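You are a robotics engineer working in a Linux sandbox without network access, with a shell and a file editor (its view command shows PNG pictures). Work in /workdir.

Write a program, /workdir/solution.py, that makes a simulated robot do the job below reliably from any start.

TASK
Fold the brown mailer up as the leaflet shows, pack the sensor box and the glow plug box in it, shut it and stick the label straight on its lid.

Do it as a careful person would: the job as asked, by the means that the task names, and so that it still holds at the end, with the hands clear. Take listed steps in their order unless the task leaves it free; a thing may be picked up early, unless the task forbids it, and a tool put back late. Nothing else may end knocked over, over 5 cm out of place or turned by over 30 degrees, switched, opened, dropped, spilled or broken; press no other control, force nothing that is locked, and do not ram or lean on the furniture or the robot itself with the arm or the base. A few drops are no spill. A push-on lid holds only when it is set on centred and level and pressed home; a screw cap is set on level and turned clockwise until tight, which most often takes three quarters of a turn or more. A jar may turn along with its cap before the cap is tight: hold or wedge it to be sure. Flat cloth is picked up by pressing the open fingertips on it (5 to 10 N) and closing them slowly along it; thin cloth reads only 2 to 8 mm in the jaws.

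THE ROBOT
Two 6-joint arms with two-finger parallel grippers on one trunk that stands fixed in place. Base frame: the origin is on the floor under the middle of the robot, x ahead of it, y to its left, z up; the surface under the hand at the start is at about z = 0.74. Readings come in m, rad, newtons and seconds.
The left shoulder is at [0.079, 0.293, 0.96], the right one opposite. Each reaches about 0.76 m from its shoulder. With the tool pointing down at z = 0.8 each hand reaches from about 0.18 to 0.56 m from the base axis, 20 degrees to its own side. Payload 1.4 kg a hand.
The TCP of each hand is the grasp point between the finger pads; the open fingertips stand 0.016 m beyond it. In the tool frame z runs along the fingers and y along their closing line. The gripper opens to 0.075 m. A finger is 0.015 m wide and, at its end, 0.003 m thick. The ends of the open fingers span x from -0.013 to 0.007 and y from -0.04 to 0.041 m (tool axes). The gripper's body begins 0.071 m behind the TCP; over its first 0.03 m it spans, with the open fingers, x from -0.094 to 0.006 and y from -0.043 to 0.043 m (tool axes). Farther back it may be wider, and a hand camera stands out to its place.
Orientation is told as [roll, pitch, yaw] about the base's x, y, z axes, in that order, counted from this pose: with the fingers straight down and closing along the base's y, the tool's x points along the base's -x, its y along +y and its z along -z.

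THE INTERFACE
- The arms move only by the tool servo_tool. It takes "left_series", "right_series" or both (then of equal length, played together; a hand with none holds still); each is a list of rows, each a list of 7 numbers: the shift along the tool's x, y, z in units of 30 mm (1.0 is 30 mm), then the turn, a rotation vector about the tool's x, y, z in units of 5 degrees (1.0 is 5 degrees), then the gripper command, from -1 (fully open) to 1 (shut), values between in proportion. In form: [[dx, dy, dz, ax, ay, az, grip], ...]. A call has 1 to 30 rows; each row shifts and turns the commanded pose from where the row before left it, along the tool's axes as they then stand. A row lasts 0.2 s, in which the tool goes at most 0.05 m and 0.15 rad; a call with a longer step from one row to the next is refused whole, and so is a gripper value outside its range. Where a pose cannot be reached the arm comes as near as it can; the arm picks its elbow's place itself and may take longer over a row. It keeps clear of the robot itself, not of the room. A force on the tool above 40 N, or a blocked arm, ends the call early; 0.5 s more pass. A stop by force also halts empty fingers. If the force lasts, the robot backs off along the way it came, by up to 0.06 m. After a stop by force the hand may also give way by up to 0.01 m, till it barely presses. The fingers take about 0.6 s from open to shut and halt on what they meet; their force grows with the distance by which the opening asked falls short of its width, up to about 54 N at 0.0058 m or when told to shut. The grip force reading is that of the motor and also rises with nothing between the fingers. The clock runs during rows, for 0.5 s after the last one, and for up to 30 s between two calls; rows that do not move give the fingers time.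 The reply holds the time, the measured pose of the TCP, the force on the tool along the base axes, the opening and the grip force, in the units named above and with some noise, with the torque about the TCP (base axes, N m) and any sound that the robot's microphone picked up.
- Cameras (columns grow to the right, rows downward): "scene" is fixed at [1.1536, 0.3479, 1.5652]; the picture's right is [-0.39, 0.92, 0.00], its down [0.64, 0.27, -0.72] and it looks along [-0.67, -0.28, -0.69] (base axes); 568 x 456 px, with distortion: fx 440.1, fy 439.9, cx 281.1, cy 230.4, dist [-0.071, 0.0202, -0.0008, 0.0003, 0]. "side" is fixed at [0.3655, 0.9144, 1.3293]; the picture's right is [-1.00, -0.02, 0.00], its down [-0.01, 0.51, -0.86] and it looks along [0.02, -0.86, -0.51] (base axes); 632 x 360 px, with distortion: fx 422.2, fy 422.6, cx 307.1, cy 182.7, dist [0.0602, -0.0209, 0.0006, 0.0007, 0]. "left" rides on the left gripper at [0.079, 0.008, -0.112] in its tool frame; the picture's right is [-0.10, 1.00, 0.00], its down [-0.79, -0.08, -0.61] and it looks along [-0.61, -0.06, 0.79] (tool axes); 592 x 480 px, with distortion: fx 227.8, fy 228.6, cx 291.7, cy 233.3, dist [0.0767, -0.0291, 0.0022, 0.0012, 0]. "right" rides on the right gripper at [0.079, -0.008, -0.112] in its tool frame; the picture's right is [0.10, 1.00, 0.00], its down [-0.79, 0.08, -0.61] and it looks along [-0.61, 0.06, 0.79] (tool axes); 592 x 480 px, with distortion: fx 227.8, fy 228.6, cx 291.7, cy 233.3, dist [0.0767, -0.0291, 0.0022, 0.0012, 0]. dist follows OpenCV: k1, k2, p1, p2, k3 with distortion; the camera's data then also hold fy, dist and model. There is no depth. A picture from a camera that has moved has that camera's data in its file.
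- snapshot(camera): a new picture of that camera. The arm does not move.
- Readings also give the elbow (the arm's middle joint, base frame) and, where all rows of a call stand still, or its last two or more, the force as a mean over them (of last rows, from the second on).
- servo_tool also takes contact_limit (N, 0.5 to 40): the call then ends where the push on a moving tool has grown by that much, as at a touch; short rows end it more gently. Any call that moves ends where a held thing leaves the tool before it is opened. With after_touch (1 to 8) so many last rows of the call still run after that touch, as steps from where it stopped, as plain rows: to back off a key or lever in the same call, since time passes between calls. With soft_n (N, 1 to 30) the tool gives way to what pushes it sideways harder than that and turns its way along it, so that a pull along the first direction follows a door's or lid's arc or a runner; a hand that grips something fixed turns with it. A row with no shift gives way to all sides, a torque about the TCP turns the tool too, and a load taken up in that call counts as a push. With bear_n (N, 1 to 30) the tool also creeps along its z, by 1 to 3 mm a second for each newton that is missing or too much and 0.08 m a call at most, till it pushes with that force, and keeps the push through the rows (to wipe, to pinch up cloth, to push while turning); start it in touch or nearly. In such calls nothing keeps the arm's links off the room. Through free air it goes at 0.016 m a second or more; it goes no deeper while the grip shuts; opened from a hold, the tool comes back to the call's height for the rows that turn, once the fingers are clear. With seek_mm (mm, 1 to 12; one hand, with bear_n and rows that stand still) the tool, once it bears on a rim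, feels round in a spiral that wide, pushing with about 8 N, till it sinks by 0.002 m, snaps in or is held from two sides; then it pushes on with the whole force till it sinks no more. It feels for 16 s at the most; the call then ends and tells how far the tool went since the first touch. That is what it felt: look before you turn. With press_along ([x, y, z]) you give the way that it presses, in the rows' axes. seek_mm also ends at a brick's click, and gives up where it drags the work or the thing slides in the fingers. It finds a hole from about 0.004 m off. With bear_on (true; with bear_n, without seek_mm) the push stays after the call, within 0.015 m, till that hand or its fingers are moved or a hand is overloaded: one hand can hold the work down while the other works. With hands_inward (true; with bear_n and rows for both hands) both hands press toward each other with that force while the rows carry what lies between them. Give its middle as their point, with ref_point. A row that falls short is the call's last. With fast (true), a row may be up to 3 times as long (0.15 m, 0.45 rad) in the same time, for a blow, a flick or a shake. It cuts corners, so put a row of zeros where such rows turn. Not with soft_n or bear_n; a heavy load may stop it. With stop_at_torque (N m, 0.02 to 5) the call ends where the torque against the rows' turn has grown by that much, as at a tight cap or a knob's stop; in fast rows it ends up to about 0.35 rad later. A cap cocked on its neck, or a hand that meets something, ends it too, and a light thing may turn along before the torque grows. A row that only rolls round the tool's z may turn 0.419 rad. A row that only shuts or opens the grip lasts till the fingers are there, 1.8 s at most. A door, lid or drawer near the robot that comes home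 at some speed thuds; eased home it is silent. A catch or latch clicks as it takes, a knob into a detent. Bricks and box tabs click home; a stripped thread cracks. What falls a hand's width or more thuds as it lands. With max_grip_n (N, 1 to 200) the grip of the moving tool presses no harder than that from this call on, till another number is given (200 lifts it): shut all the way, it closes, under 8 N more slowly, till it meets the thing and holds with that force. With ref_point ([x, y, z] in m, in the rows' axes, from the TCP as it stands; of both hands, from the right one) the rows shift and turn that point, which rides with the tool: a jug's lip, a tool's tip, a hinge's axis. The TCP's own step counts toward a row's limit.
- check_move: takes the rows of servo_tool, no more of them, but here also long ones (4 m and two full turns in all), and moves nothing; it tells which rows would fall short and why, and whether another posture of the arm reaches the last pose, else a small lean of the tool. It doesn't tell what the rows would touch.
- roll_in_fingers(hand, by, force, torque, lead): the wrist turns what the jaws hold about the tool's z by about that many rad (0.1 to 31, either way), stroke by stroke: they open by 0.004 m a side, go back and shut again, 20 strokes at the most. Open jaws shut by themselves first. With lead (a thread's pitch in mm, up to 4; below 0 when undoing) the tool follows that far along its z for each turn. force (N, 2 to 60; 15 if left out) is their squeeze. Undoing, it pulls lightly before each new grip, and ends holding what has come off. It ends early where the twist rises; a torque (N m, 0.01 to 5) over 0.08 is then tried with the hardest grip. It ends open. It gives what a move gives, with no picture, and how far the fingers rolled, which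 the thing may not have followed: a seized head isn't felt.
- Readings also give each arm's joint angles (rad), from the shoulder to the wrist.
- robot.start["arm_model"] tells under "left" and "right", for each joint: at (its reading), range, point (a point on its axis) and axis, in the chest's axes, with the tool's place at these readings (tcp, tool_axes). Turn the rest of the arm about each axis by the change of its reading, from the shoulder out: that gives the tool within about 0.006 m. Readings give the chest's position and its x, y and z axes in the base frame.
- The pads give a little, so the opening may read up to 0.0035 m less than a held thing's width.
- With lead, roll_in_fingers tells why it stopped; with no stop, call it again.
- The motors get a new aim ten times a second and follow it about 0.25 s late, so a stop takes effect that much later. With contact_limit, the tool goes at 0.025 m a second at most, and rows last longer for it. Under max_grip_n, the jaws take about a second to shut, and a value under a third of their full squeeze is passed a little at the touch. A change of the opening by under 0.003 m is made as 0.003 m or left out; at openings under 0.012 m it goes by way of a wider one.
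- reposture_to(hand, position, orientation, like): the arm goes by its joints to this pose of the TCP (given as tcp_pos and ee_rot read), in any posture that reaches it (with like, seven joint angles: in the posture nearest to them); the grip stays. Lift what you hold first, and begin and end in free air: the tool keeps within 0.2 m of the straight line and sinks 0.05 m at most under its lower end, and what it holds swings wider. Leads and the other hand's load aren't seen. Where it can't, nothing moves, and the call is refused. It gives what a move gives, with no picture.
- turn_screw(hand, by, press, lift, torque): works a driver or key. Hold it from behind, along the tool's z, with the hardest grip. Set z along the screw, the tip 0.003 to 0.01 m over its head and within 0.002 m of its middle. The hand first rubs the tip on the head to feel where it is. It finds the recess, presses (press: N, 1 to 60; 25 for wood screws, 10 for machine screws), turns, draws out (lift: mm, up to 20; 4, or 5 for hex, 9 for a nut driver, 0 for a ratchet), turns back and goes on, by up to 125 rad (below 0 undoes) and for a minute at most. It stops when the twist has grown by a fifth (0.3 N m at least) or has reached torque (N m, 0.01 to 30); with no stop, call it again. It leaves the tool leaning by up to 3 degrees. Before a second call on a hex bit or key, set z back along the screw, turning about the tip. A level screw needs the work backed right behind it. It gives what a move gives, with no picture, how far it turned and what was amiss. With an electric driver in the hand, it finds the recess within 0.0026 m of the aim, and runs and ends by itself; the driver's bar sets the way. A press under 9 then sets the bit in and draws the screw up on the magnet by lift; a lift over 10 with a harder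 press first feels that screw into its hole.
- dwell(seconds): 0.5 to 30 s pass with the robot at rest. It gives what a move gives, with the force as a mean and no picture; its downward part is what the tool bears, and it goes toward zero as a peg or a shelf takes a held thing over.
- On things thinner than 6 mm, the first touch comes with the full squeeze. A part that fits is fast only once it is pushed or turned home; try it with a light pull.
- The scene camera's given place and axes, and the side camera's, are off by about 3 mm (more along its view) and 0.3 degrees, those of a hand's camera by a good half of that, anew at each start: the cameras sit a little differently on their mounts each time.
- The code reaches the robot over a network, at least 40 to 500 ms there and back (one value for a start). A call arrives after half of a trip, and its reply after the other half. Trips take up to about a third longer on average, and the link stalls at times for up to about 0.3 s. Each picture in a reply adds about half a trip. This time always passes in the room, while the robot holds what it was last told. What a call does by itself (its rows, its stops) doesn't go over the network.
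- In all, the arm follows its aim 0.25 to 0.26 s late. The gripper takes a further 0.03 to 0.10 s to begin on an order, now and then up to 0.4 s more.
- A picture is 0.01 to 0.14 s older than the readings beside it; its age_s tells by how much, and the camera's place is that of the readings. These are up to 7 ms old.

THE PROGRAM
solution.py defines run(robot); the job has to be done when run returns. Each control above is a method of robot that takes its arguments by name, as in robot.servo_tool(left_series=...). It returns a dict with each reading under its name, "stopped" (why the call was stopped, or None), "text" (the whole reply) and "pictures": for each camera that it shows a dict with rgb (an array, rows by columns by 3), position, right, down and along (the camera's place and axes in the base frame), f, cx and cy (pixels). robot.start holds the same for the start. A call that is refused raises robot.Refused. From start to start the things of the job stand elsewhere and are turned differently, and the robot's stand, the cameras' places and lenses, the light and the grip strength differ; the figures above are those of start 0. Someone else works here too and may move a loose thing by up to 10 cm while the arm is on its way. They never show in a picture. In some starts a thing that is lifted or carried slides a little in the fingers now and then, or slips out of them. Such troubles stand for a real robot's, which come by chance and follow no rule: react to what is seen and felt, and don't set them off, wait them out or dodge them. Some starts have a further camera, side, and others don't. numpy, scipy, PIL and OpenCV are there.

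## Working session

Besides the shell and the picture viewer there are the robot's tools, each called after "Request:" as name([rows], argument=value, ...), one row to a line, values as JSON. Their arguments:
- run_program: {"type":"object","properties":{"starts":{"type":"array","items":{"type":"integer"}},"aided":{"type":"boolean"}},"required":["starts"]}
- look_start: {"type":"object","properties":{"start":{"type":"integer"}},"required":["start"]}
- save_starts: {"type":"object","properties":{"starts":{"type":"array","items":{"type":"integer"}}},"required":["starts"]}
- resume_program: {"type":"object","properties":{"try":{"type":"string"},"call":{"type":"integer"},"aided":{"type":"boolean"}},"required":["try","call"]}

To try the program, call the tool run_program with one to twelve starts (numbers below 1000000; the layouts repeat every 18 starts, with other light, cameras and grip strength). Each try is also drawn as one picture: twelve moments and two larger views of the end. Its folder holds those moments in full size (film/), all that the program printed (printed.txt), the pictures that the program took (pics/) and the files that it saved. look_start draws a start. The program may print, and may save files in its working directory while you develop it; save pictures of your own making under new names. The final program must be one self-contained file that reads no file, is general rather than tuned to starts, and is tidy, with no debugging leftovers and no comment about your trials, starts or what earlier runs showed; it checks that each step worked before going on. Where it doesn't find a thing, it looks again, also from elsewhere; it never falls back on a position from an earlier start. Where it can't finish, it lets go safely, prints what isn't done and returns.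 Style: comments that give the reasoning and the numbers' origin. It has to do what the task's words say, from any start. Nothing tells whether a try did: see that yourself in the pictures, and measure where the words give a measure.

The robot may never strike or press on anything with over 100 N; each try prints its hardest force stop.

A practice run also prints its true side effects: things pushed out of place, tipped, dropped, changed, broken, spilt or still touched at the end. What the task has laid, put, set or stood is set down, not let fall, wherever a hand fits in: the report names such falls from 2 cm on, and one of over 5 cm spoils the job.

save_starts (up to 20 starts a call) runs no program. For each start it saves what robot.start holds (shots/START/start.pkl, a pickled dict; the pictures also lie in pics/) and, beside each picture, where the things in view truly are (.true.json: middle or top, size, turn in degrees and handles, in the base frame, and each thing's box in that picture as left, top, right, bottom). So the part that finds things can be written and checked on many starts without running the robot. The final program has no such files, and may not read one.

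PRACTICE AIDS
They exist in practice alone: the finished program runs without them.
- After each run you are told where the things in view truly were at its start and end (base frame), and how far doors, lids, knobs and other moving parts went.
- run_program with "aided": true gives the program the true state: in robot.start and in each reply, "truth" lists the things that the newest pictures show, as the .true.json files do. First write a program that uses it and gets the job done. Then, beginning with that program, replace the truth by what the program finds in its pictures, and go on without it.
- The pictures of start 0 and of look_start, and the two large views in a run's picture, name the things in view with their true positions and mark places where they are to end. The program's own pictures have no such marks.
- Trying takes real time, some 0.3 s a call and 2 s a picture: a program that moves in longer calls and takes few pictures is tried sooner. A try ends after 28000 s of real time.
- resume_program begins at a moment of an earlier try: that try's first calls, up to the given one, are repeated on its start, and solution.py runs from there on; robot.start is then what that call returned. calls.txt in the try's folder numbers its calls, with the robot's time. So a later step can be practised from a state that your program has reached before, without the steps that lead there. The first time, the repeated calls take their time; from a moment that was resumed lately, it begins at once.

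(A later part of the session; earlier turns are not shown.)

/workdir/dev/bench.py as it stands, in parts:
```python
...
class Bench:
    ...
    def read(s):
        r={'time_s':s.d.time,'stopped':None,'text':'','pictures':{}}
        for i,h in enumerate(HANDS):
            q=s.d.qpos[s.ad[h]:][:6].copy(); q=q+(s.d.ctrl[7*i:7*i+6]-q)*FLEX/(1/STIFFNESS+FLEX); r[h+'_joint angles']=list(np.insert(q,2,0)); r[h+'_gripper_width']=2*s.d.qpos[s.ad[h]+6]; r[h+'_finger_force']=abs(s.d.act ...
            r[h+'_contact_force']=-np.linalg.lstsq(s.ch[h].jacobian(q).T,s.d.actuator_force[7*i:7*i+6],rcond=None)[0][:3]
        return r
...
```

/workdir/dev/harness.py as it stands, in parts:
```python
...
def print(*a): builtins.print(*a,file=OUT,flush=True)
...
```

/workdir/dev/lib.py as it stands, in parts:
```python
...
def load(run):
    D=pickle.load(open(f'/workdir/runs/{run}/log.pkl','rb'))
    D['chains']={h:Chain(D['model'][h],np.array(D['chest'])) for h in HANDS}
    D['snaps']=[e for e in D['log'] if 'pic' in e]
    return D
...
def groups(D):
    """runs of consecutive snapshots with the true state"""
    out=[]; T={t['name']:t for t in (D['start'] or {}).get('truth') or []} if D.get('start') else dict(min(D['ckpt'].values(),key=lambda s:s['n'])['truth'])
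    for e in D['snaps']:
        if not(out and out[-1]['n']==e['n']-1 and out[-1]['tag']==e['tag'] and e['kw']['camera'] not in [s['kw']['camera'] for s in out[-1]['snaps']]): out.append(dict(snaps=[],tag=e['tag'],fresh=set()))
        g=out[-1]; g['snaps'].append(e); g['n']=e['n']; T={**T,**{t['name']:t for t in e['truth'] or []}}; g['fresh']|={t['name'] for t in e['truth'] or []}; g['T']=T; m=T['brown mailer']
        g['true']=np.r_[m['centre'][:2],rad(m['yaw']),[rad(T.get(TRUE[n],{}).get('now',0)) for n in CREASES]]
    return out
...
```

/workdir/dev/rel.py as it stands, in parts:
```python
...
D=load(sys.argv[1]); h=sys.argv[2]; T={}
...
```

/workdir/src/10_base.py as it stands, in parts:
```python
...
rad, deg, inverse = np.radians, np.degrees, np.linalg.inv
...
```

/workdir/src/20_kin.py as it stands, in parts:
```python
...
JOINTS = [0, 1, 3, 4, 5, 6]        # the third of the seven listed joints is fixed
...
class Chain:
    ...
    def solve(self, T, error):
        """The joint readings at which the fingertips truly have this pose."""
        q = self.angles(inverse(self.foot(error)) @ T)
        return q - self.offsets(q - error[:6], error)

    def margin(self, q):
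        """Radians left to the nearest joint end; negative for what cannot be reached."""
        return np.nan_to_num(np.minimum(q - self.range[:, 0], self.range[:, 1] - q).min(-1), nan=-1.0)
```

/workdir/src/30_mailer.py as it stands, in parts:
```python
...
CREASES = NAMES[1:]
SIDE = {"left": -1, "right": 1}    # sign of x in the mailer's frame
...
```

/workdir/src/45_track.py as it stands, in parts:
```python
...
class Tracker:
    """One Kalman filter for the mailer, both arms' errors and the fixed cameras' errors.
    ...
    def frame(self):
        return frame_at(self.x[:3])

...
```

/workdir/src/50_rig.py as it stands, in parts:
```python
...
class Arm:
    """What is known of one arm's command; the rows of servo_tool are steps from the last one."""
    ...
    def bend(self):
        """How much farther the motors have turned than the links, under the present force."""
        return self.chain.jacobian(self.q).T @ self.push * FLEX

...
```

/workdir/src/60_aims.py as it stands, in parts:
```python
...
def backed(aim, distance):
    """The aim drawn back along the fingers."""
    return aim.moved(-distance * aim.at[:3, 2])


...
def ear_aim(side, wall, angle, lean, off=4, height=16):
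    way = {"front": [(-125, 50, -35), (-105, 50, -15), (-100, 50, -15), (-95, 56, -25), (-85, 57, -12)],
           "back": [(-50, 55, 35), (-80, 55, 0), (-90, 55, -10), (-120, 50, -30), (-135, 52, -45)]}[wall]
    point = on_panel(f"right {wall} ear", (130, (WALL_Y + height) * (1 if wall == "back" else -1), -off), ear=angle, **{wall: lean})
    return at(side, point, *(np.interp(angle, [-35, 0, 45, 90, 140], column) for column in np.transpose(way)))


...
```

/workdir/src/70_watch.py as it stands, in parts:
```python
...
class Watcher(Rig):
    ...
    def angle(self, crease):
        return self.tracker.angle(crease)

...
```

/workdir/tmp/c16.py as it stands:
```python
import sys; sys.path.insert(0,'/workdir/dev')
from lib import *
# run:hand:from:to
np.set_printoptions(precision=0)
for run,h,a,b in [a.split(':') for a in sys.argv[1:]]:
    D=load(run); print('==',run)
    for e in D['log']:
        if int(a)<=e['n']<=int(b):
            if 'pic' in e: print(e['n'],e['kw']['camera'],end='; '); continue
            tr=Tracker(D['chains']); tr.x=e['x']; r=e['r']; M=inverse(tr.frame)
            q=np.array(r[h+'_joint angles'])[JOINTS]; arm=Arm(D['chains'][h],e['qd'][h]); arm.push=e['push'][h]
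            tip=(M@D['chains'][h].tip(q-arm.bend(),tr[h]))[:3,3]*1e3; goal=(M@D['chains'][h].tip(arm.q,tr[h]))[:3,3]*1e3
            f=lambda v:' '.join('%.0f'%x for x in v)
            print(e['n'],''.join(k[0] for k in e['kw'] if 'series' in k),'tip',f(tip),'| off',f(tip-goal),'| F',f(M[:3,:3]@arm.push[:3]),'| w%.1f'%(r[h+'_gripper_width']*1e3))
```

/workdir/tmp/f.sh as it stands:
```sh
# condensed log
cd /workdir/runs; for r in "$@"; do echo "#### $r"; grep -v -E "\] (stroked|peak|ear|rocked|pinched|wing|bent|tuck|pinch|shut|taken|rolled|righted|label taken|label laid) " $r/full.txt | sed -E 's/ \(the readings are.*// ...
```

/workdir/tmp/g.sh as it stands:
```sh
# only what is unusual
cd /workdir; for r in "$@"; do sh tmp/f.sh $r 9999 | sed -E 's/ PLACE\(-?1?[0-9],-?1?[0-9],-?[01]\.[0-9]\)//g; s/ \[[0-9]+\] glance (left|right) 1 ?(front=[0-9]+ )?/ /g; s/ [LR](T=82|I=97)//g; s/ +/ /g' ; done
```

```bash
cd /workdir && export OMP_NUM_THREADS=1; python3 tmp/c16.py 080_start149:right:477:524 | cut -c1-200; sed -n '/rolling the right/,$p' runs/080_start149/full.txt | head -24 | cut -c1-200; cat tmp/c40.py; cat tmp/c20.py
```

```text
== 080_start149
477 r tip 245 -15 47 | off -0 0 2 | F 0 0 0 | w0.0
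478 right; 479 r tip 246 -18 4 | off 1 -3 -1 | F 0 0 0 | w0.0
480 r tip 244 -13 5 | off -1 2 0 | F -1 0 -0 | w0.0
481 r tip 245 -13 6 | off -0 2 1 | F 0 0 0 | w0.0
482 r tip 233 -16 6 | off -0 1 1 | F 0 -0 0 | w0.0
483 r tip 221 -20 5 | off -0 -1 -1 | F 0 -0 0 | w0.0
484 r tip 211 -18 5 | off 1 2 0 | F 1 -0 0 | w0.0
485 r tip 201 -19 12 | off 1 1 2 | F -0 -0 -0 | w0.0
486 r tip 192 -21 15 | off 1 -1 -1 | F -2 -0 -1 | w0.0
487 r tip 184 -21 22 | off 2 -1 -0 | F -2 -0 -1 | w0.0
488 r tip 176 -20 31 | off 1 -2 -2 | F -3 0 -2 | w0.0
489 r tip 170 -19 39 | off 3 -2 -5 | F -3 0 -2 | w0.0
490 r tip 160 -16 56 | off -0 -1 1 | F -3 0 -1 | w0.0
491 r tip 149 -14 65 | off -2 -1 2 | F -4 1 -2 | w3.8
492 r tip 141 -10 72 | off -1 1 1 | F -4 1 -2 | w5.8
493 r tip 133 -7 80 | off -1 2 2 | F -3 1 -1 | w9.4
494 r tip 121 -4 82 | off -3 2 3 | F -2 0 -1 | w23.3
495 r tip 113 -2 82 | off -1 0 2 | F -2 0 -1 | w36.2
496 r tip 103 -1 80 | off -2 -2 1 | F -2 0 -1 | w41.3
497 r tip 99 1 77 | off 2 -3 -1 | F -2 1 -2 | w46.3
498 r tip 86 7 77 | off -3 4 5 | F -4 2 -3 | w46.3
499 r tip 77 8 74 | off -5 5 7 | F -4 2 -4 | w43.2
500 r tip 76 8 67 | off -5 5 8 | F -3 1 -4 | w43.2
501 r tip 75 8 57 | off -5 4 5 | F -3 1 -5 | w40.6
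502 r tip 78 8 45 | off -4 3 2 | F -3 0 -5 | w34.1
503 r tip 81 6 38 | off -4 1 0 | F -2 -0 -5 | w25.2
504 r tip 84 6 38 | off -6 5 2 | F 0 0 0 | w20.6
505 r tip 89 6 38 | off -1 4 2 | F 0 0 0 | w10.1
506 r tip 88 5 36 | off -2 -1 2 | F 0 0 -16 | w8.6
507 r tip 91 4 31 | off 1 3 -1 | F 0 0 -16 | w8.9
508 r tip 88 5 29 | off -2 -4 1 | F 0 0 -16 | w8.9
509 r tip 86 -1 36 | off -4 -3 0 | F 0 0 0 | w22.3
510 r tip 91 0 35 | off 1 -1 -1 | F 0 0 0 | w8.2
511 l tip 91 -2 35 | off -0 -2 -1 | F 0 0 0 | w8.2
512 r tip 87 -3 34 | off -3 -9 0 | F 0 0 -16 | w8.2
513 r tip 90 -5 31 | off 0 -5 -1 | F 0 0 -16 | w8.4
514 r tip 88 -2 31 | off -2 -10 3 | F 0 0 -16 | w8.4
515 r tip 87 -4 33 | off -3 -5 -3 | F 0 0 0 | w19.9
516 r tip 91 -4 33 | off 1 -5 -3 | F 0 0 0 | w8.4
517 r tip 88 1 36 | off -2 -5 3 | F 0 0 -16 | w8.6
518 l tip 90 -3 33 | off 0 -0 0 | F 0 0 0 | w9.6
519 r tip 90 -13 6 | off 0 -14 -26 | F 0 0 -16 | w9.4
520 r tip 88 -8 11 | off -2 -16 -17 | F 0 0 -16 | w9.8
521 r tip 85 5 24 | off -4 -3 -2 | F 0 0 0 | w31.7
522 r tip 84 6 25 | off -6 -2 -1 | F 0 0 0 | w31.7
523 r tip 84 6 25 | off -6 -2 -1 | F 0 0 0 | w31.7
524 r tip 92 -33 87 | off 2 -1 -3 | F 0 0 0 | w31.7
  == rolling the right wall
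[503 t=678] rolled  r off[-4.4 1.2 0.4] F[-2. -0.2 -4.6] w8.9/25.2 | 
[505 t=682] pinched 23.1  w8.9/10.1 | 
[506 t=684] rocked 16.7  r off[-2.3 -0.7 2.2] F[ 0.  0. -16.] w8.9/8.6 | 
[507 t=685] rocked 17.1  r off[0.9 3.1 -1.2] F[ 0.  0. -16.] w8.9/8.9 | 
[508 t=686] rocked 17.3  r off[-1.9 -3.9 1.4] F[ 0.  0. -16.] w8.9/8.9 | 
   [510] !! stopped in row 1 (right hand): the held thing left the tool; the commanded pose is now the measured one
[511 t=691] pinched 43.5  w8.9/8.2 | 
[512 t=692] rocked 44.2  r off[-3.5 -8.6 0.1] F[ 0.  0. -16.] w8.9/8.2 | 
[513 t=694] rocked 44.5  r off[0.5 -5.4 -1.3] F[ 0.  0. -16.] w8.9/8.4 | 
[514 t=695] rocked 43.9  r off[-2.2 -10.5  3.3] F[ 0.  0. -16.] w8.9/8.4 | 
[516 t=698] pinched 38.0  w8.9/8.4 | 
   [517] !! stopped in row 1 (right hand): the held thing left the tool; the commanded pose is now the measured one
[518 t=701] rocked 5.4  w8.9/9.6 | 
[519 t=702] rocked 3.5  r off[ 0.5 -13.6 -26.4] F[ 0.  0. -16.] w8.9/9.4 | 
[520 t=704] rocked 6.3  r off[-2.2 -16.1 -17.3] F[ 0.  0. -16.] w8.9/9.8 | 
[528 t=708] look 0.93 lid=-4 RO=55 RT=19 RI=104  !RT=19(34) !RI=104(74)
[532 t=708] look 0.94 RBE=89 RT=5  !RT=5(34) !RI=103(74)
  == rolling the right wall
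[549 t=730] rolled  r off[-2.5 1.  0. ] F[-1.2 0.5 -2.1] w8.9/23.3 | RO=52 RT=34 RI=72
[551 t=732] pinched 18.5  w8.9/8.9 | 
[552 t=733] rocked 18.0  r off[-3. -2.1 0.8] F[ 0.  0. -16.] w8.9/8.6 | 
[553 t=735] rocked 18.3  r off[0.  1.6 -1.5] F[ 0.  0. -16.] w8.9/8.9 | 
[554 t=736] rocked 18.6  r off[-2.1 -4.7 0.6] F[ 0.  0. -16.] w8.9/8.9 | 
import sys; sys.path.insert(0,'/workdir/dev')
from lib import *
import re
for run in sorted(glob.glob('/workdir/runs/0[67]*_start*')):
    run=os.path.basename(run)
    if int(run[:3])<int(sys.argv[1]): continue
    try: D=load(run); txt=open(f'/workdir/runs/{run}/full.txt').read()
    except Exception as e: continue
    L={e['n']:e for e in D['log']}; G=groups(D)
    for m in re.finditer(r'== rolling the (\w+) wall(.*?)(?===|\Z)',txt,re.S):
        side,body=m.groups(); ev=re.findall(r'\[(\d+) t=\d+\] (rolled|pinched|rocked) ?([\d.]+)?',body)
        if not ev: continue
        a,b=int(ev[0][0]),int(ev[-1][0]); s=''
        E={int(n):(k,f) for n,k,f in ev}
        for n in range(a-6,b+4):
            if n in E and E[n][0]=='pinched': s+=' P%.0f'%float(E[n][1])
            elif n in E and E[n][0]=='rocked': s+='.'
            s+='C'*str(L[n]['r'].get('heard')).count('click') if n in L else ''
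        g=next((g for g in G if g['n']>b),None)
        if g is None: continue
        t=dict(zip(CREASES,deg(g['true'][3:])))
        print(run[:3],run[9:],side[0],a,s,'| O%.0f T%.0f I%.0f f%.0f b%.0f'%(t[side+' outer'],t[side+' top'],t[side+' inner'],t['front'],t['back']),'righted'*('righted' in body))
import sys; sys.path.insert(0,'/workdir/dev')
from lib import *
# run x,y,z half W cams call... : zoom on a point of the mailer's frame
D=load(sys.argv[1]); p=mm(*map(float,sys.argv[2].split(','))); half=float(sys.argv[3])/1e3; W=int(sys.argv[4]); cams=sys.argv[5].split(','); ims=[]
for c in cams:
  for n in map(int,sys.argv[6:]):
    e=min((e for e in D['snaps'] if e['kw']['camera']==c),key=lambda e:abs(e['n']-n+0.9)); v,tr=getview(D,e)
    im=gaze(v,apply(tr.frame,p),half,W); cv2.putText(im,str(e['n']),(3,14),0,0.5,(0,0,255)); ims.append(im)
grid(ims,len(sys.argv[6:]))
```

```bash
cd /workdir && export OMP_NUM_THREADS=1; sed -i 's/0\[67\]\*/0[6789]*/' tmp/c40.py; python3 tmp/c40.py 70 | cut -c1-120 | paste - - | column -t -s$'\t' | cut -c1-200; python3 tmp/c20.py 080_start149 95,0,35 110 400 scene,side,right 476 528 576
```

```text
bash: column: command not found
```

View /workdir/tmp/a.png

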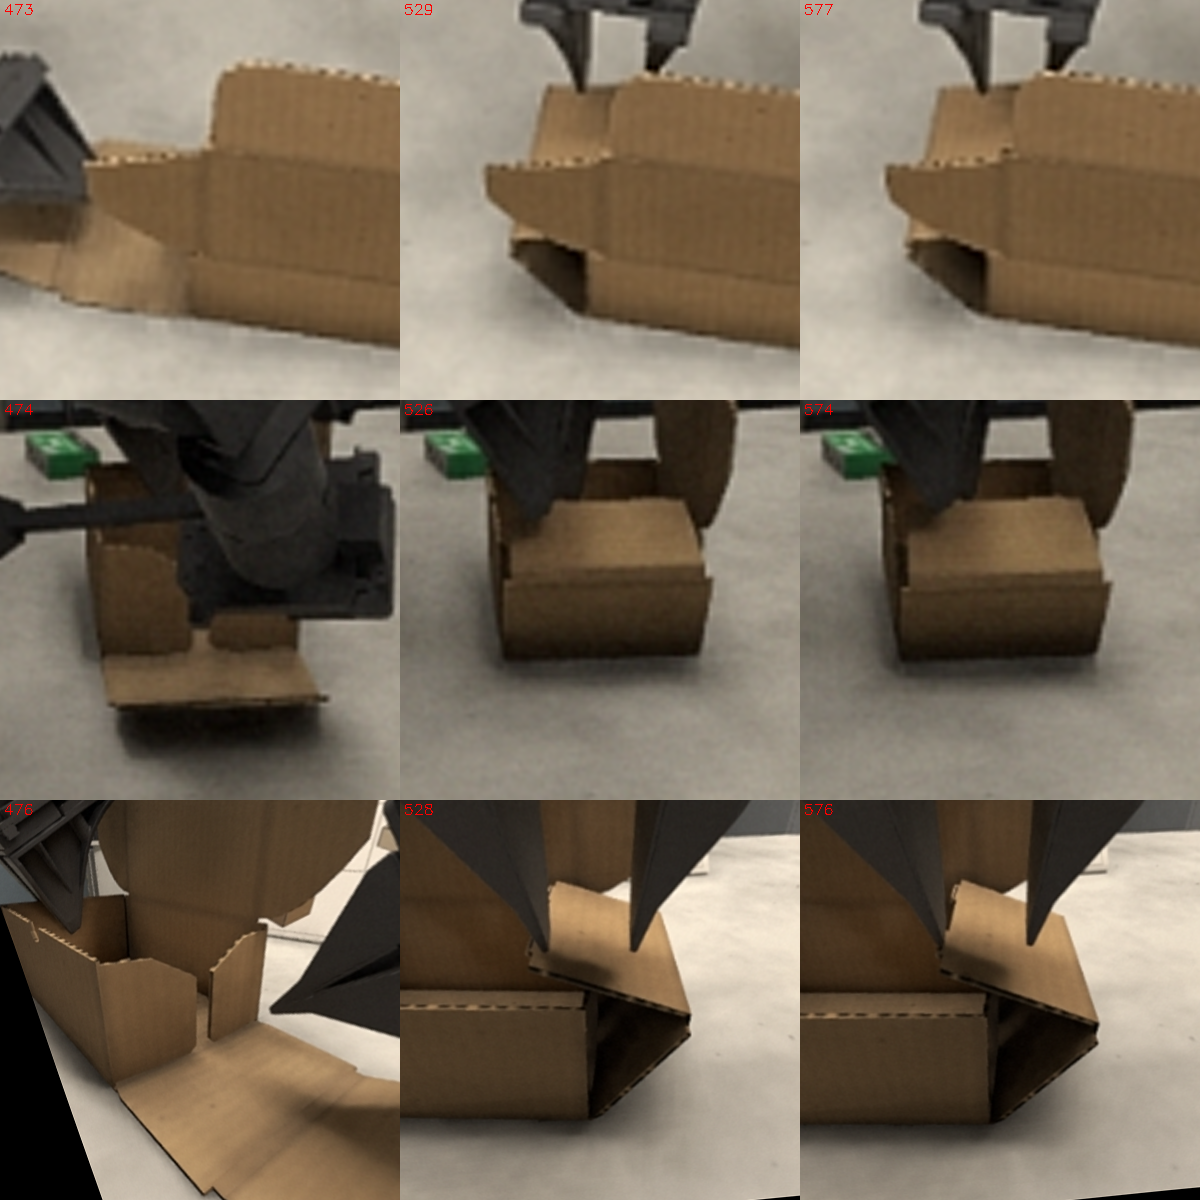

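```bash
cd /workdir && export OMP_NUM_THREADS=1; python3 tmp/c40.py 70 > tmp/c40.txt; cut -c1-90 tmp/c40.txt | sed 's/ righted/ R/' | paste - - ; sed -n 1,60p src/30_mailer.py
```

```text
070 103 l 360  P54..CC | O90 T82 I98 f90 b88 R	070 103 r 497  P45...CC | O90 T84 I95 f90 b89 
070 106 l 339  P45..CC | O90 T83 I96 f90 b88 R	070 106 r 466  P47..CC | O90 T85 I94 f90 b88 
070 107 l 350  P45.CC | O90 T82 I97 f88 b88 R	070 107 r 484  P51..CC | O90 T86 I94 f89 b89 
070 108 l 386  P48..CC | O90 T86 I94 f89 b88 R	070 108 r 526  P43... P24.CC | O90 T82 I97 f89 b89 
070 109 l 345  P42..CC | O90 T84 I96 f89 b88 R	070 109 r 468  P48..CC | O90 T82 I97 f89 b88 
070 111 l 359  P46..CC | O90 T82 I97 f90 b88 R	070 111 r 515  P43...CC | O90 T86 I94 f90 b89 
070 113 l 340  P48.CC | O90 T82 I97 f89 b88 R	070 113 r 477  P42..CC | O90 T84 I95 f89 b89 
070 115 l 385  P40...CC | O90 T82 I97 f90 b88 R	070 115 r 543  P52...CC | O90 T89 I90 f90 b88 
070 116 l 377  P56... P2.CC. | O90 T79 I100 f88 b88 R	070 116 r 514  P44...CC P27 | O90 T83 I96 f89 b88 
070 119 l 360  P46... P4... P26... P8... P1... | O90 T72 I107 f88 b82 R	070 119 l 415  P29... P28... P27... P33... P2... | O90 T73 I106 f88 b82 
070 119 r 753  P22... P6... P52... P19... P4... | O89 T49 I101 f93 b79 	070 119 r 812  P20... P4... P9... P22... P6... | O89 T50 I106 f91 b79 
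070 122 l 454  P54..CC | O90 T84 I96 f89 b88 R	070 122 r 608  P43..CC | O90 T85 I94 f89 b88 
071 119 l 415  P34... P1... P6... P9... | O90 T76 I104 f88 b82 	073 114 l 399  P50... P1..CC | O90 T80 I99 f89 b88 R
073 114 r 559  P49..CC | O90 T84 I95 f89 b88 	073 119 l 422  P17..CC | O90 T81 I99 f89 b88 R
073 119 r 561  P43..CC | O90 T82 I97 f89 b88 	073 128 l 368  P50... P1... P59... | O90 T73 I106 f89 b82 R
073 128 r 521  P45...CC | O90 T85 I94 f89 b88 	073 129 l 379  P26... P45... P5... | O53 T34 I74 f89 b82 R
073 129 l 426  P9... P19... P50... | O54 T35 I74 f88 b80 	073 129 l 473  P8... P4... P12... | O58 T35 I74 f88 b79 
073 129 l 523  P20... P12... P8... | O57 T35 I74 f89 b79 	073 129 l 568  P17... P1... P11... | O58 T35 I74 f90 b79 
073 130 l 364  P51...CC | O90 T79 I101 f88 b88 R	073 130 r 505  P48..CC | O90 T84 I95 f89 b88 
073 132 l 398  P51.CC | O90 T82 I97 f90 b88 R	073 132 r 516  P48... P0.CC | O90 T82 I97 f90 b88 
073 133 l 401  P44.CC | O90 T82 I98 f90 b88 R	073 133 r 560  P44...CC | O90 T89 I90 f89 b88 
073 135 l 447  P57...CC | O90 T82 I97 f90 b88 R	073 135 r 605  P56... P8... P4.CC | O90 T82 I97 f90 b88 
073 136 l 375  P45..CC | O90 T83 I96 f89 b88 R	073 136 r 539  P55...CC | O90 T85 I95 f89 b89 
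073 138 l 353  P49... P2... P8... | O90 T76 I103 f88 b83 R	073 138 r 506  P45... P56...CC P7 | O90 T83 I97 f89 b88 
073 140 l 627  P53..CC | O90 T83 I96 f89 b88 R	073 140 r 785  P51...CC | O90 T87 I93 f89 b88 
073 141 l 343  P53..CC | O90 T82 I97 f89 b88 R	073 141 r 457  P46..CC | O90 T85 I95 f90 b88 
080 133 l 646  P40.CC | O90 T84 I96 f90 b88 R	080 133 r 812  P48.CC | O90 T83 I97 f89 b88 
080 143 l 402  P45..CC | O90 T85 I94 f88 b88 R	080 143 r 539  P44..CC | O90 T83 I96 f89 b88 
080 144 l 387  P43..CC | O90 T86 I94 f89 b88 R	080 144 r 526  P47...CC | O90 T85 I94 f89 b89 
080 145 l 398  P48..CC | O90 T84 I95 f90 b88 R	080 145 r 536  P48...CC | O90 T83 I96 f90 b88 
080 146 l 377  P43...CC P28 | O90 T83 I97 f90 b88 R	080 146 r 515  P59...CC | O90 T85 I94 f90 b88 
080 149 l 367  P38...CC P26 | O90 T82 I97 f90 b88 R	080 149 r 503  P23... P44... P38... | O55 T34 I74 f89 b88 
080 149 r 549  P18... P5... P50... | O53 T34 I73 f89 b88 	080 149 r 597  P17... P5... P49... | O54 T34 I74 f88 b88 
080 149 r 645  P10... P3... P49... | O54 T34 I73 f88 b88 	080 149 r 691  P19... P1... P0... | O54 T35 I73 f88 b88 
080 152 l 459  P55...CC P27 | O90 T83 I96 f88 b88 R	080 152 r 599  P45...CC | O90 T84 I96 f89 b88 
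080 154 l 416  P45..CC | O90 T85 I94 f89 b88 R	080 154 r 558  P49..CC | O90 T86 I93 f89 b89 
080 157 l 378  P45..CC | O90 T86 I93 f89 b88 R	080 157 r 522  P49... P26.CC. | O90 T81 I98 f90 b88 
080 158 l 443  P56... P10.CC. | O90 T82 I97 f89 b88 R	080 158 r 608  P54... P26.CC | O90 T82 I97 f89 b89 


# ------------------------------------------------------------------ the mailer's shape
# Measured on rectified pictures of the flat blank, in mm. The mailer's frame has its origin under
# the middle of the floor panel, x along the front wall to the right and y toward the lid.

CARD = 0.0028                      # thickness
SIDE_X, TOP_X, INNER_X, END_X = 93.4, 160.2, 167.1, 231.5   # creases and end of a side wall
EAR_X, EAR_END, WING_X = 90.0, 139.5, 82.0
WALL_Y, LID_Y, TUCK_Y, TUCK_END, FRONT_END = 54.0, 121.0, 225.2, 286.0, 120.3


def _panels():
    """name: (parent, point on the crease, crease axis, outline)."""
    def whole(half):
        return half + [(-x, y) for x, y in half[::-1]]

    corner = [(57 + 20 * np.cos(a), 265.8 + 20 * np.sin(a)) for a in rad([0, 22, 45, 68, 90])]
    ear = [(EAR_X, 58), (EAR_END, 59), (EAR_END, 102), (116, 117), (EAR_X, 118)]
    panels = {
        "floor": (None, (0, 0), X, whole([(SIDE_X, -WALL_Y), (SIDE_X, WALL_Y)])),
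        "front": ("floor", (0, -WALL_Y), -X,
                  whole([(0.1, -109.5), (8, -112.5), (11, -FRONT_END), (EAR_X, -FRONT_END), (EAR_X, -WALL_Y)])),
        "back": ("floor", (0, WALL_Y), X, whole([(EAR_X, WALL_Y), (EAR_X, LID_Y)])),
        "lid": ("back", (0, LID_Y), X, whole([(WING_X, LID_Y), (WING_X, TUCK_Y)])),
        "tuck": ("lid", (0, TUCK_Y), X, whole([(77, TUCK_Y)] + corner)),
    }
    sided = {
        "front ear": ("front", EAR_X, [(x, -y) for x, y in ear]),
        "back ear": ("back", EAR_X, ear),
        "wing": ("lid", WING_X, [(WING_X, 123.5), (95, 125.5), (105, 131), (120, 143.6), (EAR_END, 167.5),
                                 (EAR_END, 198), (WING_X, 219.3)]),
        "outer": ("floor", SIDE_X, [(SIDE_X, -55.2), (TOP_X, -55.2), (TOP_X, 55.2), (SIDE_X, 55.2)]),
        "top": ("outer", TOP_X, [(TOP_X, -51.5), (INNER_X, -51.3), (INNER_X, 51.3), (TOP_X, 51.5)]),
        "inner": ("top", INNER_X, [(INNER_X, -51.3), (END_X, -48), (END_X, 48), (INNER_X, 51.3)]),
    }
    for side, s in (("left", -1), ("right", 1)):
        for name, (parent, x, outline) in sided.items():
            parent = parent if parent in panels else f"{side} {parent}"
            panels[f"{side} {name}"] = (parent, (s * x, 0), -s * Y, [(s * a, b) for a, b in outline])
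    return {name: (parent, mm(*point, CARD * 500), axis, np.array(outline) / 1000)
            for name, (parent, point, axis, outline) in panels.items()}


PANELS = _panels()
NAMES = list(PANELS)
CREASES = NAMES[1:]
SIDE = {"left": -1, "right": 1}    # sign of x in the mailer's frame


def _rim(step=0.006):
    """Points along every panel's outline: panel number, place and outward normal, all unfolded."""
    owner, place, normal = [], [], []
    for k, name in enumerate(NAMES):
        outline = PANELS[name][3]
        way = np.sign(cv2.contourArea(outline.astype(np.float32), oriented=True))
        for a, b in zip(outline, np.roll(outline, -1, 0)):
            n = int(round(np.linalg.norm(b - a) / step))
            for t in (np.arange(n) + 0.5) / max(n, 1):
                owner.append(k)
```

```bash
cd /workdir && export OMP_NUM_THREADS=1; ls runs/080_start149 | head -20; cat > tmp/c53.py <<'E'
import sys; sys.path.insert(0,'/workdir/dev')
from lib import *
import re
for run in sorted(glob.glob('/workdir/runs/0[789]*_start*')):
    run=os.path.basename(run)
    if int(run[:3])<int(sys.argv[1]): continue
    try: D=load(run); txt=open(f'/workdir/runs/{run}/full.txt').read()
    except Exception as e: continue
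    L={e['n']:e for e in D['log']}; G=groups(D); seen=set()
    for m in re.finditer(r'== rolling the (\w+) wall(.*?)(?===|\Z)',txt,re.S):
        side,body=m.groups(); ev=re.findall(r'\[(\d+) t=\d+\] (rolled|pinched) ?([\d.]+)?',body)
        if not ev or side in seen: continue
        seen.add(side); a=int(ev[0][0]); gs=[g for g in G if g['n']<a]
        if not gs or a-8 not in L: continue
        t=dict(zip(CREASES,deg(gs[-1]['true'][3:]))); s=[]; h=side
        for n in range(a-8,a+1,2):
            e=L[n]; tr=Tracker(D['chains']); tr.x=e['x']; r=e['r']; M=inverse(tr.frame)
            q=np.array(r[h+'_joint angles'])[JOINTS]; arm=Arm(D['chains'][h],e['qd'][h]); arm.push=e['push'][h]
            tip=(M@D['chains'][h].tip(q-arm.bend(),tr[h]))[:3,3]*1e3; goal=(M@D['chains'][h].tip(arm.q,tr[h]))[:3,3]*1e3
            F=M[:3,:3]@arm.push[:3]; s.append('%2.0f,%2.0f/%2.0f,%2.0f'%(SIDE[h]*(tip-goal)[0],(tip-goal)[2],SIDE[h]*F[0],F[2]))
        print(run[1:3],run[9:],side[0],'I%2.0f e%.0f,%.0f'%(t[side+' inner'],t[side+' front ear'],t[side+' back ear']),' '.join(s),'P',' '.join(f[:2] for n,k,f in ev if k=='pinched'),'w%.1f'%(L[int(ev[1][0])]['r'][h+'_gripper_width']*1e3))
E
python3 tmp/c53.py 73
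```

```text
calls.txt
film
film.png
full.txt
log.pkl
pics
printed.txt
solution.py
73 114 l I16 e87,85 -2, 3/-1,-0  4,-3/ 1, 2 -5, 7/-1,-1 -5, 4/-0,-1 -2, 1/ 1,-1 P 49 0. w17.8
73 114 r I16 e87,82 -4, 4/-0, 1  3,-1/ 0, 1 -5, 6/-2,-2 -5, 2/-1,-3 -3, 3/-0,-3 P 48 w17.4
73 119 l I17 e86,81 -4, 6/-2,-1  1,-1/-1,-1 -5, 7/-2,-2 -5, 4/-1,-3 -2,-1/-0,-4 P 16 w9.0
73 119 r I16 e86,83 -0,-0/ 1, 1  4,-2/ 1, 1 -5, 7/-1,-1 -6, 5/-0,-2 -4, 2/ 1,-2 P 42 w18.2
73 128 l I16 e85,82 -2, 3/-3,-2  3,-2/-2,-2 -6, 6/-4,-4 -6, 5/-3,-4 -3, 2/-2,-5 P 49 0. 59 w8.5
73 128 r I16 e87,86 -0, 1/-1,-0  4,-2/-1,-0 -6, 7/-2,-2 -5, 4/-2,-4 -4, 2/-1,-3 P 44 w17.7
73 129 l I24 e88,83 -1, 1/-3,-3 -0,-1/-3,-3 -3, 5/-2,-2 -2, 3/-1,-3 -4,-0/-0,-3 P 25 44 4. w9.6
73 130 l I17 e86,83 -3, 5/-2,-1 -0, 1/-1,-1 -4, 4/-2,-2 -5, 6/-0,-2 -3,-2/ 0,-3 P 51 w8.5
73 130 r I20 e89,85 -2, 3/-1,-1  2,-1/-1,-1 -6, 5/-3,-3 -6, 7/-1,-3 -3, 1/ 0,-3 P 47 w17.7
73 132 l I17 e88,85 -0, 2/-2,-2  0,-2/-3,-3 -4, 5/-2,-2 -5, 5/-1,-2 -2, 2/-0,-3 P 50 w17.5
73 132 r I14 e89,84 -2, 1/-2,-1  5,-2/-1,-0 -5, 8/-3,-2 -4, 1/-3,-5 -3, 1/-1,-4 P 47 0. w18.6
73 133 l I17 e87,87 -2, 4/-2,-2 -0, 0/-3,-4 -4, 4/-3,-4 -7, 6/-2,-4 -3, 1/-0,-5 P 43 w16.8
73 133 r I16 e88,84  1, 1/-0,-0 -5, 8/-3,-2 -4, 4/-3,-5 -3,-0/-2,-5 -0,-1/ 0, 0 P 44 w17.9
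73 135 l I15 e88,87  0, 4/ 0, 1 -1, 0/-3,-3 -2, 3/-1,-2 -4, 4/-0,-2 -2, 3/ 0,-3 P 57 w17.5
73 135 r I16 e87,84 -1, 2/-0, 1  4,-2/ 1, 1 -7, 6/-3,-2 -7, 6/-1,-2 -5, 4/ 0,-2 P 55 8. 3. w17.5
73 136 l I16 e85,86 -1, 4/-2,-0  2,-1/-1,-1 -5, 6/-2,-1 -5, 6/-1,-2 -3, 3/ 0,-2 P 45 w17.5
73 136 r I16 e86,86 -1, 2/-2,-1  3,-2/-1,-1 -5, 5/-2,-2 -6, 6/-1,-2 -4, 3/ 1,-2 P 55 w17.5
73 138 l I13 e86,82  1, 4/-2,-1 -0,-1/-4,-4 -4, 4/-3,-2 -5, 6/-1,-2 -3, 3/-1,-4 P 48 1. 7. w14.0
73 138 r I14 e89,85 -0, 2/-0, 1  2,-1/-0, 0 -6, 6/-3,-2 -7, 5/-2,-3 -4, 6/-1,-3 P 45 56 7. w16.8
73 140 l I16 e87,85 -2, 2/-1,-0  2,-3/-1,-1 -2, 3/-0, 0 -5, 4/ 0, 0 -2, 1/ 1,-2 P 53 w17.3
73 140 r I16 e88,83 -2, 2/-2,-1  3,-3/-1,-1 -6, 7/-2,-2 -7, 5/-2,-3 -3, 0/-1,-3 P 50 w18.4
73 141 l I16 e87,84 -3, 3/-2,-1  2,-1/-1,-0 -5, 6/-2,-1 -5, 5/-1,-2 -3, 2/-0,-3 P 53 w16.8
73 141 r I14 e86,82 -1, 3/-1, 0  0, 1/-1,-0 -4, 6/-2,-2 -7, 6/-1,-2 -4, 3/ 0,-2 P 46 w17.2
80 133 l I16 e88,87 -1, 5/-3,-2  2,-3/-3,-3 -5, 7/-2,-1 -7, 3/-1,-2 -4, 1/ 1,-2 P 40 w17.9
80 133 r I17 e86,84 -3, 1/-2,-2  3,-3/-1,-1 -5, 7/-2,-2 -6, 2/-2,-4 -2,-1/ 0,-2 P 48 w17.9
80 143 l I16 e86,84 -2,-3/-3,-3  3,-4/ 0, 0 -6, 7/-2,-2 -6, 5/-0,-2 -2, 4/ 1,-2 P 45 w17.5
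80 143 r I15 e86,84  0,-1/ 1, 1  4,-2/ 2, 2 -5, 6/-1,-1 -7, 5/-0,-2 -3, 3/ 1,-2 P 43 w18.0
80 144 l I17 e87,84 -2,-0/-5,-4  3,-3/-4,-3 -5,10/-4,-3 -5, 5/-5,-6 -2,-0/-3,-5 P 42 w18.4
80 144 r I16 e88,89 -1, 3/-2,-1  0,-2/-3,-3 -4, 5/-1,-1 -6, 6/ 0,-0 -3, 2/ 1,-1 P 46 w16.8
80 145 l I16 e86,84 -1, 3/-1, 1 -1,-1/-1,-1 -2, 3/-0, 0 -5, 2/-0,-1 -3, 4/ 1, 1 P 48 w17.3
80 145 r I18 e86,85 -1, 0/-1,-1  3,-4/-2,-2 -5, 7/-3,-3 -7, 6/-2,-4 -4, 2/-1,-4 P 48 w16.9
80 146 l I16 e86,83 -0,-0/-2,-2  4,-4/-1,-1 -4, 6/-0, 0 -5, 6/-0,-2 -2, 4/ 0,-2 P 42 27 w17.9
80 146 r I16 e86,83 -1, 1/-0, 0  3,-2/ 1, 1 -6, 5/-2,-1 -7, 5/-0,-1 -4, 3/ 1,-1 P 59 w18.0
80 149 l I16 e86,85 -3,-2/-4,-3  4,-3/-0,-0 -5, 8/-2,-2 -5, 3/-2,-5 -4, 3/-1,-3 P 38 25 w17.3
80 149 r I21 e86,83 -1, 2/-2,-1  2,-1/-2,-2 -5, 7/-4,-4 -5, 5/-3,-5 -4, 0/-2,-5 P 23 43 38 w10.1
80 152 l I15 e87,84 -2, 1/-3,-3  3,-2/-2,-2 -5, 6/-3,-3 -5, 5/-3,-5 -4, 4/-2,-4 P 55 27 w17.9
80 152 r I16 e86,85 -2, 4/-2,-0  4,-3/-0, 1 -6, 7/-3,-2 -6, 3/-3,-5 -4, 5/-1,-3 P 45 w16.9
80 154 l I17 e86,88 -1, 4/-2,-1  3,-3/-2,-1 -6, 7/-3,-3 -7, 6/-1,-3 -4, 2/ 0,-3 P 45 w18.2
80 154 r I15 e86,87 -1,-2/-2,-1  2, 0/ 1, 2 -4, 5/-0, 0 -6, 3/ 1,-0 -4, 2/ 1,-1 P 48 w17.5
80 157 l I17 e86,86 -1, 0/-1,-1  3,-1/ 1, 1 -5, 5/-2,-1 -6, 7/-0,-1 -3, 4/ 0,-3 P 44 w17.3
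80 157 r I14 e88,89 -3, 4/-1, 0  3,-2/ 1, 1 -6, 6/-3,-3 -7, 6/-2,-4 -4, 3/-1,-4 P 49 26 w16.8
80 158 l I16 e86,86 -2, 3/-3,-2  1,-1/-3,-3 -4, 4/-2,-2 -5, 4/-0,-1 -2, 4/ 1,-1 P 56 10 w18.4
80 158 r I16 e90,82 -2, 4/ 1, 1  2, 0/-0,-0 -6, 7/-2,-2 -6, 6/-2,-3 -3, 3/-1,-4 P 54 26 w17.6
```

```bash
cd /workdir && export OMP_NUM_THREADS=1; sed -i 's/0\[67\]\*/0[6789]*/; s/0\[78\]\*/0[6789]*/' tmp/c50.py; python3 tmp/c50.py 80 | cut -c1-250; for r in 152 144; do sh tmp/g.sh 080_start$r 2>/dev/null | cut -c1-330 | sed -n '/packing glow/,/bending/p' | head -8; done; sh tmp/g.sh 080_start152 2>/dev/null | grep shutting | cut -c1-500 | head -2; grep -h -A3 'peak' runs/080_start1*/full.txt | grep -E 'back=1[0-9][0-9]|back=8' | cut -c1-150
```

```text
080 133 (-3,-1,0)(-3,-26,0)(-5,-28,1) s(2,21,0) end (-5,-29,1) lid92 t88 W98/96 z ['-5.1']
080 143 (-2,-1,-2)(-2,-25,0)(-3,-25,-1) s(-0,23,-1) end (-3,-28,1) lid91 t88 W95/92 z ['-6.5']
080 144 (-0,-4,-1)(-2,3,-6)(0,-29,0)(0,-29,0) s(6,22,1) end (-0,-29,1) lid92 t88 W97/97 z ['-6.4']
080 145 (1,-3,0)(1,-25,0)(0,-27,0) s(-2,22,0) end (-0,-28,0) lid92 t88 W98/96 z ['-6.1']
080 146 (-1,-2,0)(-3,2,-1)(-3,-26,0)(-3,-28,1) s(-1,21,0) end (-61,12,-47) lid92 t88 W97/95 z ['-5.5']
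080 152 (-0,-3,-1)(-0,-26,0)(-0,-26,0) s(1,23,1)(-2,-37,0) s(-4,24,-1) end (-2,-37,0) lid82 t96 W96/98 z ['9.1', '9.9', '9.9', '9.4', '9.3']
080 154 (-1,-3,-2)(-1,-25,1)(0,-26,1) s(3,23,-2)(-2,-31,-5) s(-2,20,-1) end (-3,-37,1) lid82 t96 W95/95 z ['8.', '8.', '8.', '8.4', '7.8']
080 157 (-1,-4,-1)(-1,-25,0)(-1,-25,0) s(-1,23,1) end (-54,4,-67) lid91 t88 W97/95 z ['-6.2']
080 158 (0,0,-1)(0,-27,0)(0,-27,0) s(-1,21,0) end (1,-27,0) lid92 t88 W94/95 z ['-5.9']
 == packing glow plug box [625] glow (361,493,30) err (-4,1,0) [641] !! left forearm leant on something, up to 6 N: [650] look 0.98 [650] glow in (-0,-5,-1) err (-4,1,1)
 == making room for second box to [400. 20.] -60 [668] look 0.98 (400,23,-59) RW=-0 [680] look 0.98 (404,24,-59) [680] glow in (-0,-27,-1) err (-3,1,-1)
 == packing sensor box [685] sens (469,495,90) err (-2,-1,-0) [710] look 0.98 [710] sens in (1,22,3) err (-2,0,2)
 == setting sensor box straight [720] retaken l off[-2.9 0.9 -5.5] F[0.6 0.5 -3.9] w44.6/32.4 [731] look 0.97 [731] sens in (-3,23,0) err (-3,-0,1)
 == bending tuck to [425. 100.] -90 room 1.08 [751] look 0.96 (420,100,-90) [777] look 0.95 lid=-7 tuck=50 
 == packing glow plug box [552] glow (379,464,1) err (0,-6,1) [576] look 0.92 (410,-23,-99) [576] glow in (0,-4,-1) err (1,-6,-0)
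 == setting glow plug box straight [585] retaken l off[-3. -2.1 -4.4] F[-0.5 0.1 -2.3] w29.2/31.8 [596] look 0.94 (406,-9,-93) LW=3 [596] glow in (-1,3,-7) err (1,-7,-1)
 == making room for second box to [362.5 -20. ] -65 [616] look 0.98 (362,-19,-64) RW=0 [629] look 0.98 (368,-17,-64) LW=6 [629] glow in (-0,-30,-0) err (-0,-5,-0)
 == packing sensor box [633] sens (499,494,151) err (-0,-5,0) [658] look 0.97 [658] sens in (6,23,1) err (2,-5,-0)
 == bending tuck to [400. 120.] -85 room 0.99 [678] look 0.98 (399,120,-86) [703] look 0.93 (397,121,-86) tuck=51 
 == shutting lid to [375. 60.] -105 [913] look 0.96 (375,60,-105) LW=95 [995] look 0.99 lid=82 tuck=92 LW=90 RW=89 !LW=90(96) !RW=89(98) [999] look 0.99 LW=110 !LW=110(96) !RW=88(98)
 == shutting lid [1009] look 0.99 tuck=92 LW=90 RW=88 !LW=90(96) !RW=88(98) [1013] look 0.99 LW=110 !LW=110(96) !RW=87(98)
[181 t=333] look 0.83 (413,114,-15) back=87 LBE=-13 RBE=-14 
[218 t=376] look 0.92 (373,94,-29) back=84 lid=-11 LBE=-22 RBE=-22 
[166 t=240] look 0.91 (379,-9,-29) back=85 lid=-14 LBE=-30 RBE=-29  PLACE(8,-2,0.2)
[177 t=259] look 0.90 (396,-5,-34) back=83 LBE=-14 RBE=-14 
[200 t=297] look 0.95 (406,7,-26) back=82 tuck=18 LFE=3 LBE=-12 RBE=-12  PLACE(0,-7,0.4)
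[169 t=241] look 0.91 (380,2,-31) back=82 lid=-6 LBE=-21 RBE=-21 
[189 t=303] look 0.93 (393,15,-27) back=83 LBE=-13 RBE=-13 
[167 t=250] look 0.90 (397,6,-29) back=86 LBE=-12 RBE=-13 
[223 t=318] look 0.93 (394,26,-29) back=82 lid=-3 tuck=17 LBE=-13 RBE=-13 
[233 t=409] look 0.90 (375,-6,-16) back=82 LBE=-15 LW=3 RBE=-16 RW=-3 
[189 t=279] look 0.92 (390,-13,-27) back=84 lid=-3 tuck=19 LBE=-10 RBE=-10 
[186 t=263] look 0.96 (375,60,-26) back=83 lid=-4 tuck=18 LBE=-14 RBE=-13 
```

```bash
cd /workdir && export OMP_NUM_THREADS=1; grep -h -A3 'peak' runs/07[03]_start1*/full.txt | grep -E 'back=[78]' | sed -E 's/.*\) back/back/; s/PLACE.*//' | tr '\n' ';'; echo; cat tmp/e.py | head -5; cat dev/sub.py; cat > tmp/e.py <<'E'
import sys; sys.path.insert(0,'/workdir/dev')
from lib import *
D=load('080_start142'); ck=D['ckpt']['282']; tr=Tracker(D['chains']); tr.x=ck['x']; ch=D['chains']['left']
now=tr.angle('left back ear'); lean=tr.angle('back'); print(now,lean)
first=ear_aim('left','back',now,lean,18,26)
for a in [backed(first,0.04),first]+[ear_aim('left','back',a,lean,4,26) for a in (now,-13,10,50,100,146)]:
    q=ch.solve(tr.frame@a.at,tr['left']); print(deg(q).round(),round(float(ch.margin(q)),2))
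print(deg(ch.range).round().T)
E
python3 tmp/e.py
```

```text
back=84 LFE=4 LBE=-9 RBE=-9 ;back=83 LBE=-13 RBE=-13  ;back=82 LBE=-11 RBE=-11  ;back=79 lid=-5 tuck=18 LBE=-12 RBE=-12 ;back=81 tuck=19 LBE=-11 RBE=-10  ;back=80 tuck=18 LBE=-8 RBE=-9 ;back=84 LBE=-9 RBE=-9  ;back=85 LBE=-11 RBE=-11 ;back=81 LFE=3 LBE=-10 RBE=-10 ;back=81 LBE=-9 RBE=-9 ;back=79 tuck=16 LBE=-9 RBE=-7 ;back=82 tuck=18 LBE=-12 RBE=-12 ;[205 t=324] look 0.88 back=80 LBE=-10 RBE=-9 ;back=83 tuck=16 LBE=-13 RBE=-12 ;back=84 LBE=-8 RBE=-8 ;back=85 tuck=19 LFE=-0 LBE=-8 RBE=-9 ;[214 t=416] look 0.97 (411,114,-15) front=88 back=81 tuck=16 LFE=-15 RFE=-9 ;back=83 tuck=18 LBE=-6 RBE=-6 ;back=79 LBE=-10 RBE=-10 ;back=83 lid=-6 LBE=-10 RBE=-9 ;back=80 LBE=-9 RBE=-9  ;back=81 tuck=21 LBE=-11 RBE=-10 ;back=84 LBE=-7 RBE=-7  ;back=81 tuck=17 LBE=-9 RBE=-9 ;back=80 lid=-4 LBE=-11 RBE=-10 ;
import sys; sys.path.insert(0,'/workdir/dev')
from sub import sub
sub('src/80_job.py','(62, 47), (78, 42), (92, 41), (115, 42), (140, 45), (156, 46)]','(62, 50), (78, 48), (92, 48), (115, 49), (140, 50), (156, 49)]','limit=12, astray','limit=11, astray')
def sub(path,*pairs):
    s=open('/workdir/'+path).read()
    for a,b in zip(pairs[::2],pairs[1::2]):
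        if '...' in a and a not in s:
            p,q=a.split('...'); assert s.count(p)==1,(s.count(p),p); i=s.index(p); j=s.index(q,i+len(p)); s=s[:i]+b+s[j:]   # up to, not including, q
        else: assert s.count(a)==1,(s.count(a),a); s=s.replace(a,b)
    open('/workdir/'+path,'w').write(s)
-27.918689563237837 83.5777384384994
[nan nan nan nan nan nan] -1.0
[nan nan nan nan nan nan] -1.0
[nan nan nan nan nan nan] -1.0
[ 2. 70. 59. 52. 36. -1.] 0.6
[ 2. 54. 93. 13. 40. 21.] 0.66
[  5.  46. 112. -10.  47.  39.] 0.78
[ 14.  40. 128. -31.  69.  73.] 0.79
[ 21.  42. 127. -37.  83.  86.] 0.56
[[-148.  -88.    2.  -88.    2. -118.]
 [ 173.  118.  175.   88.  178.  118.]]
```

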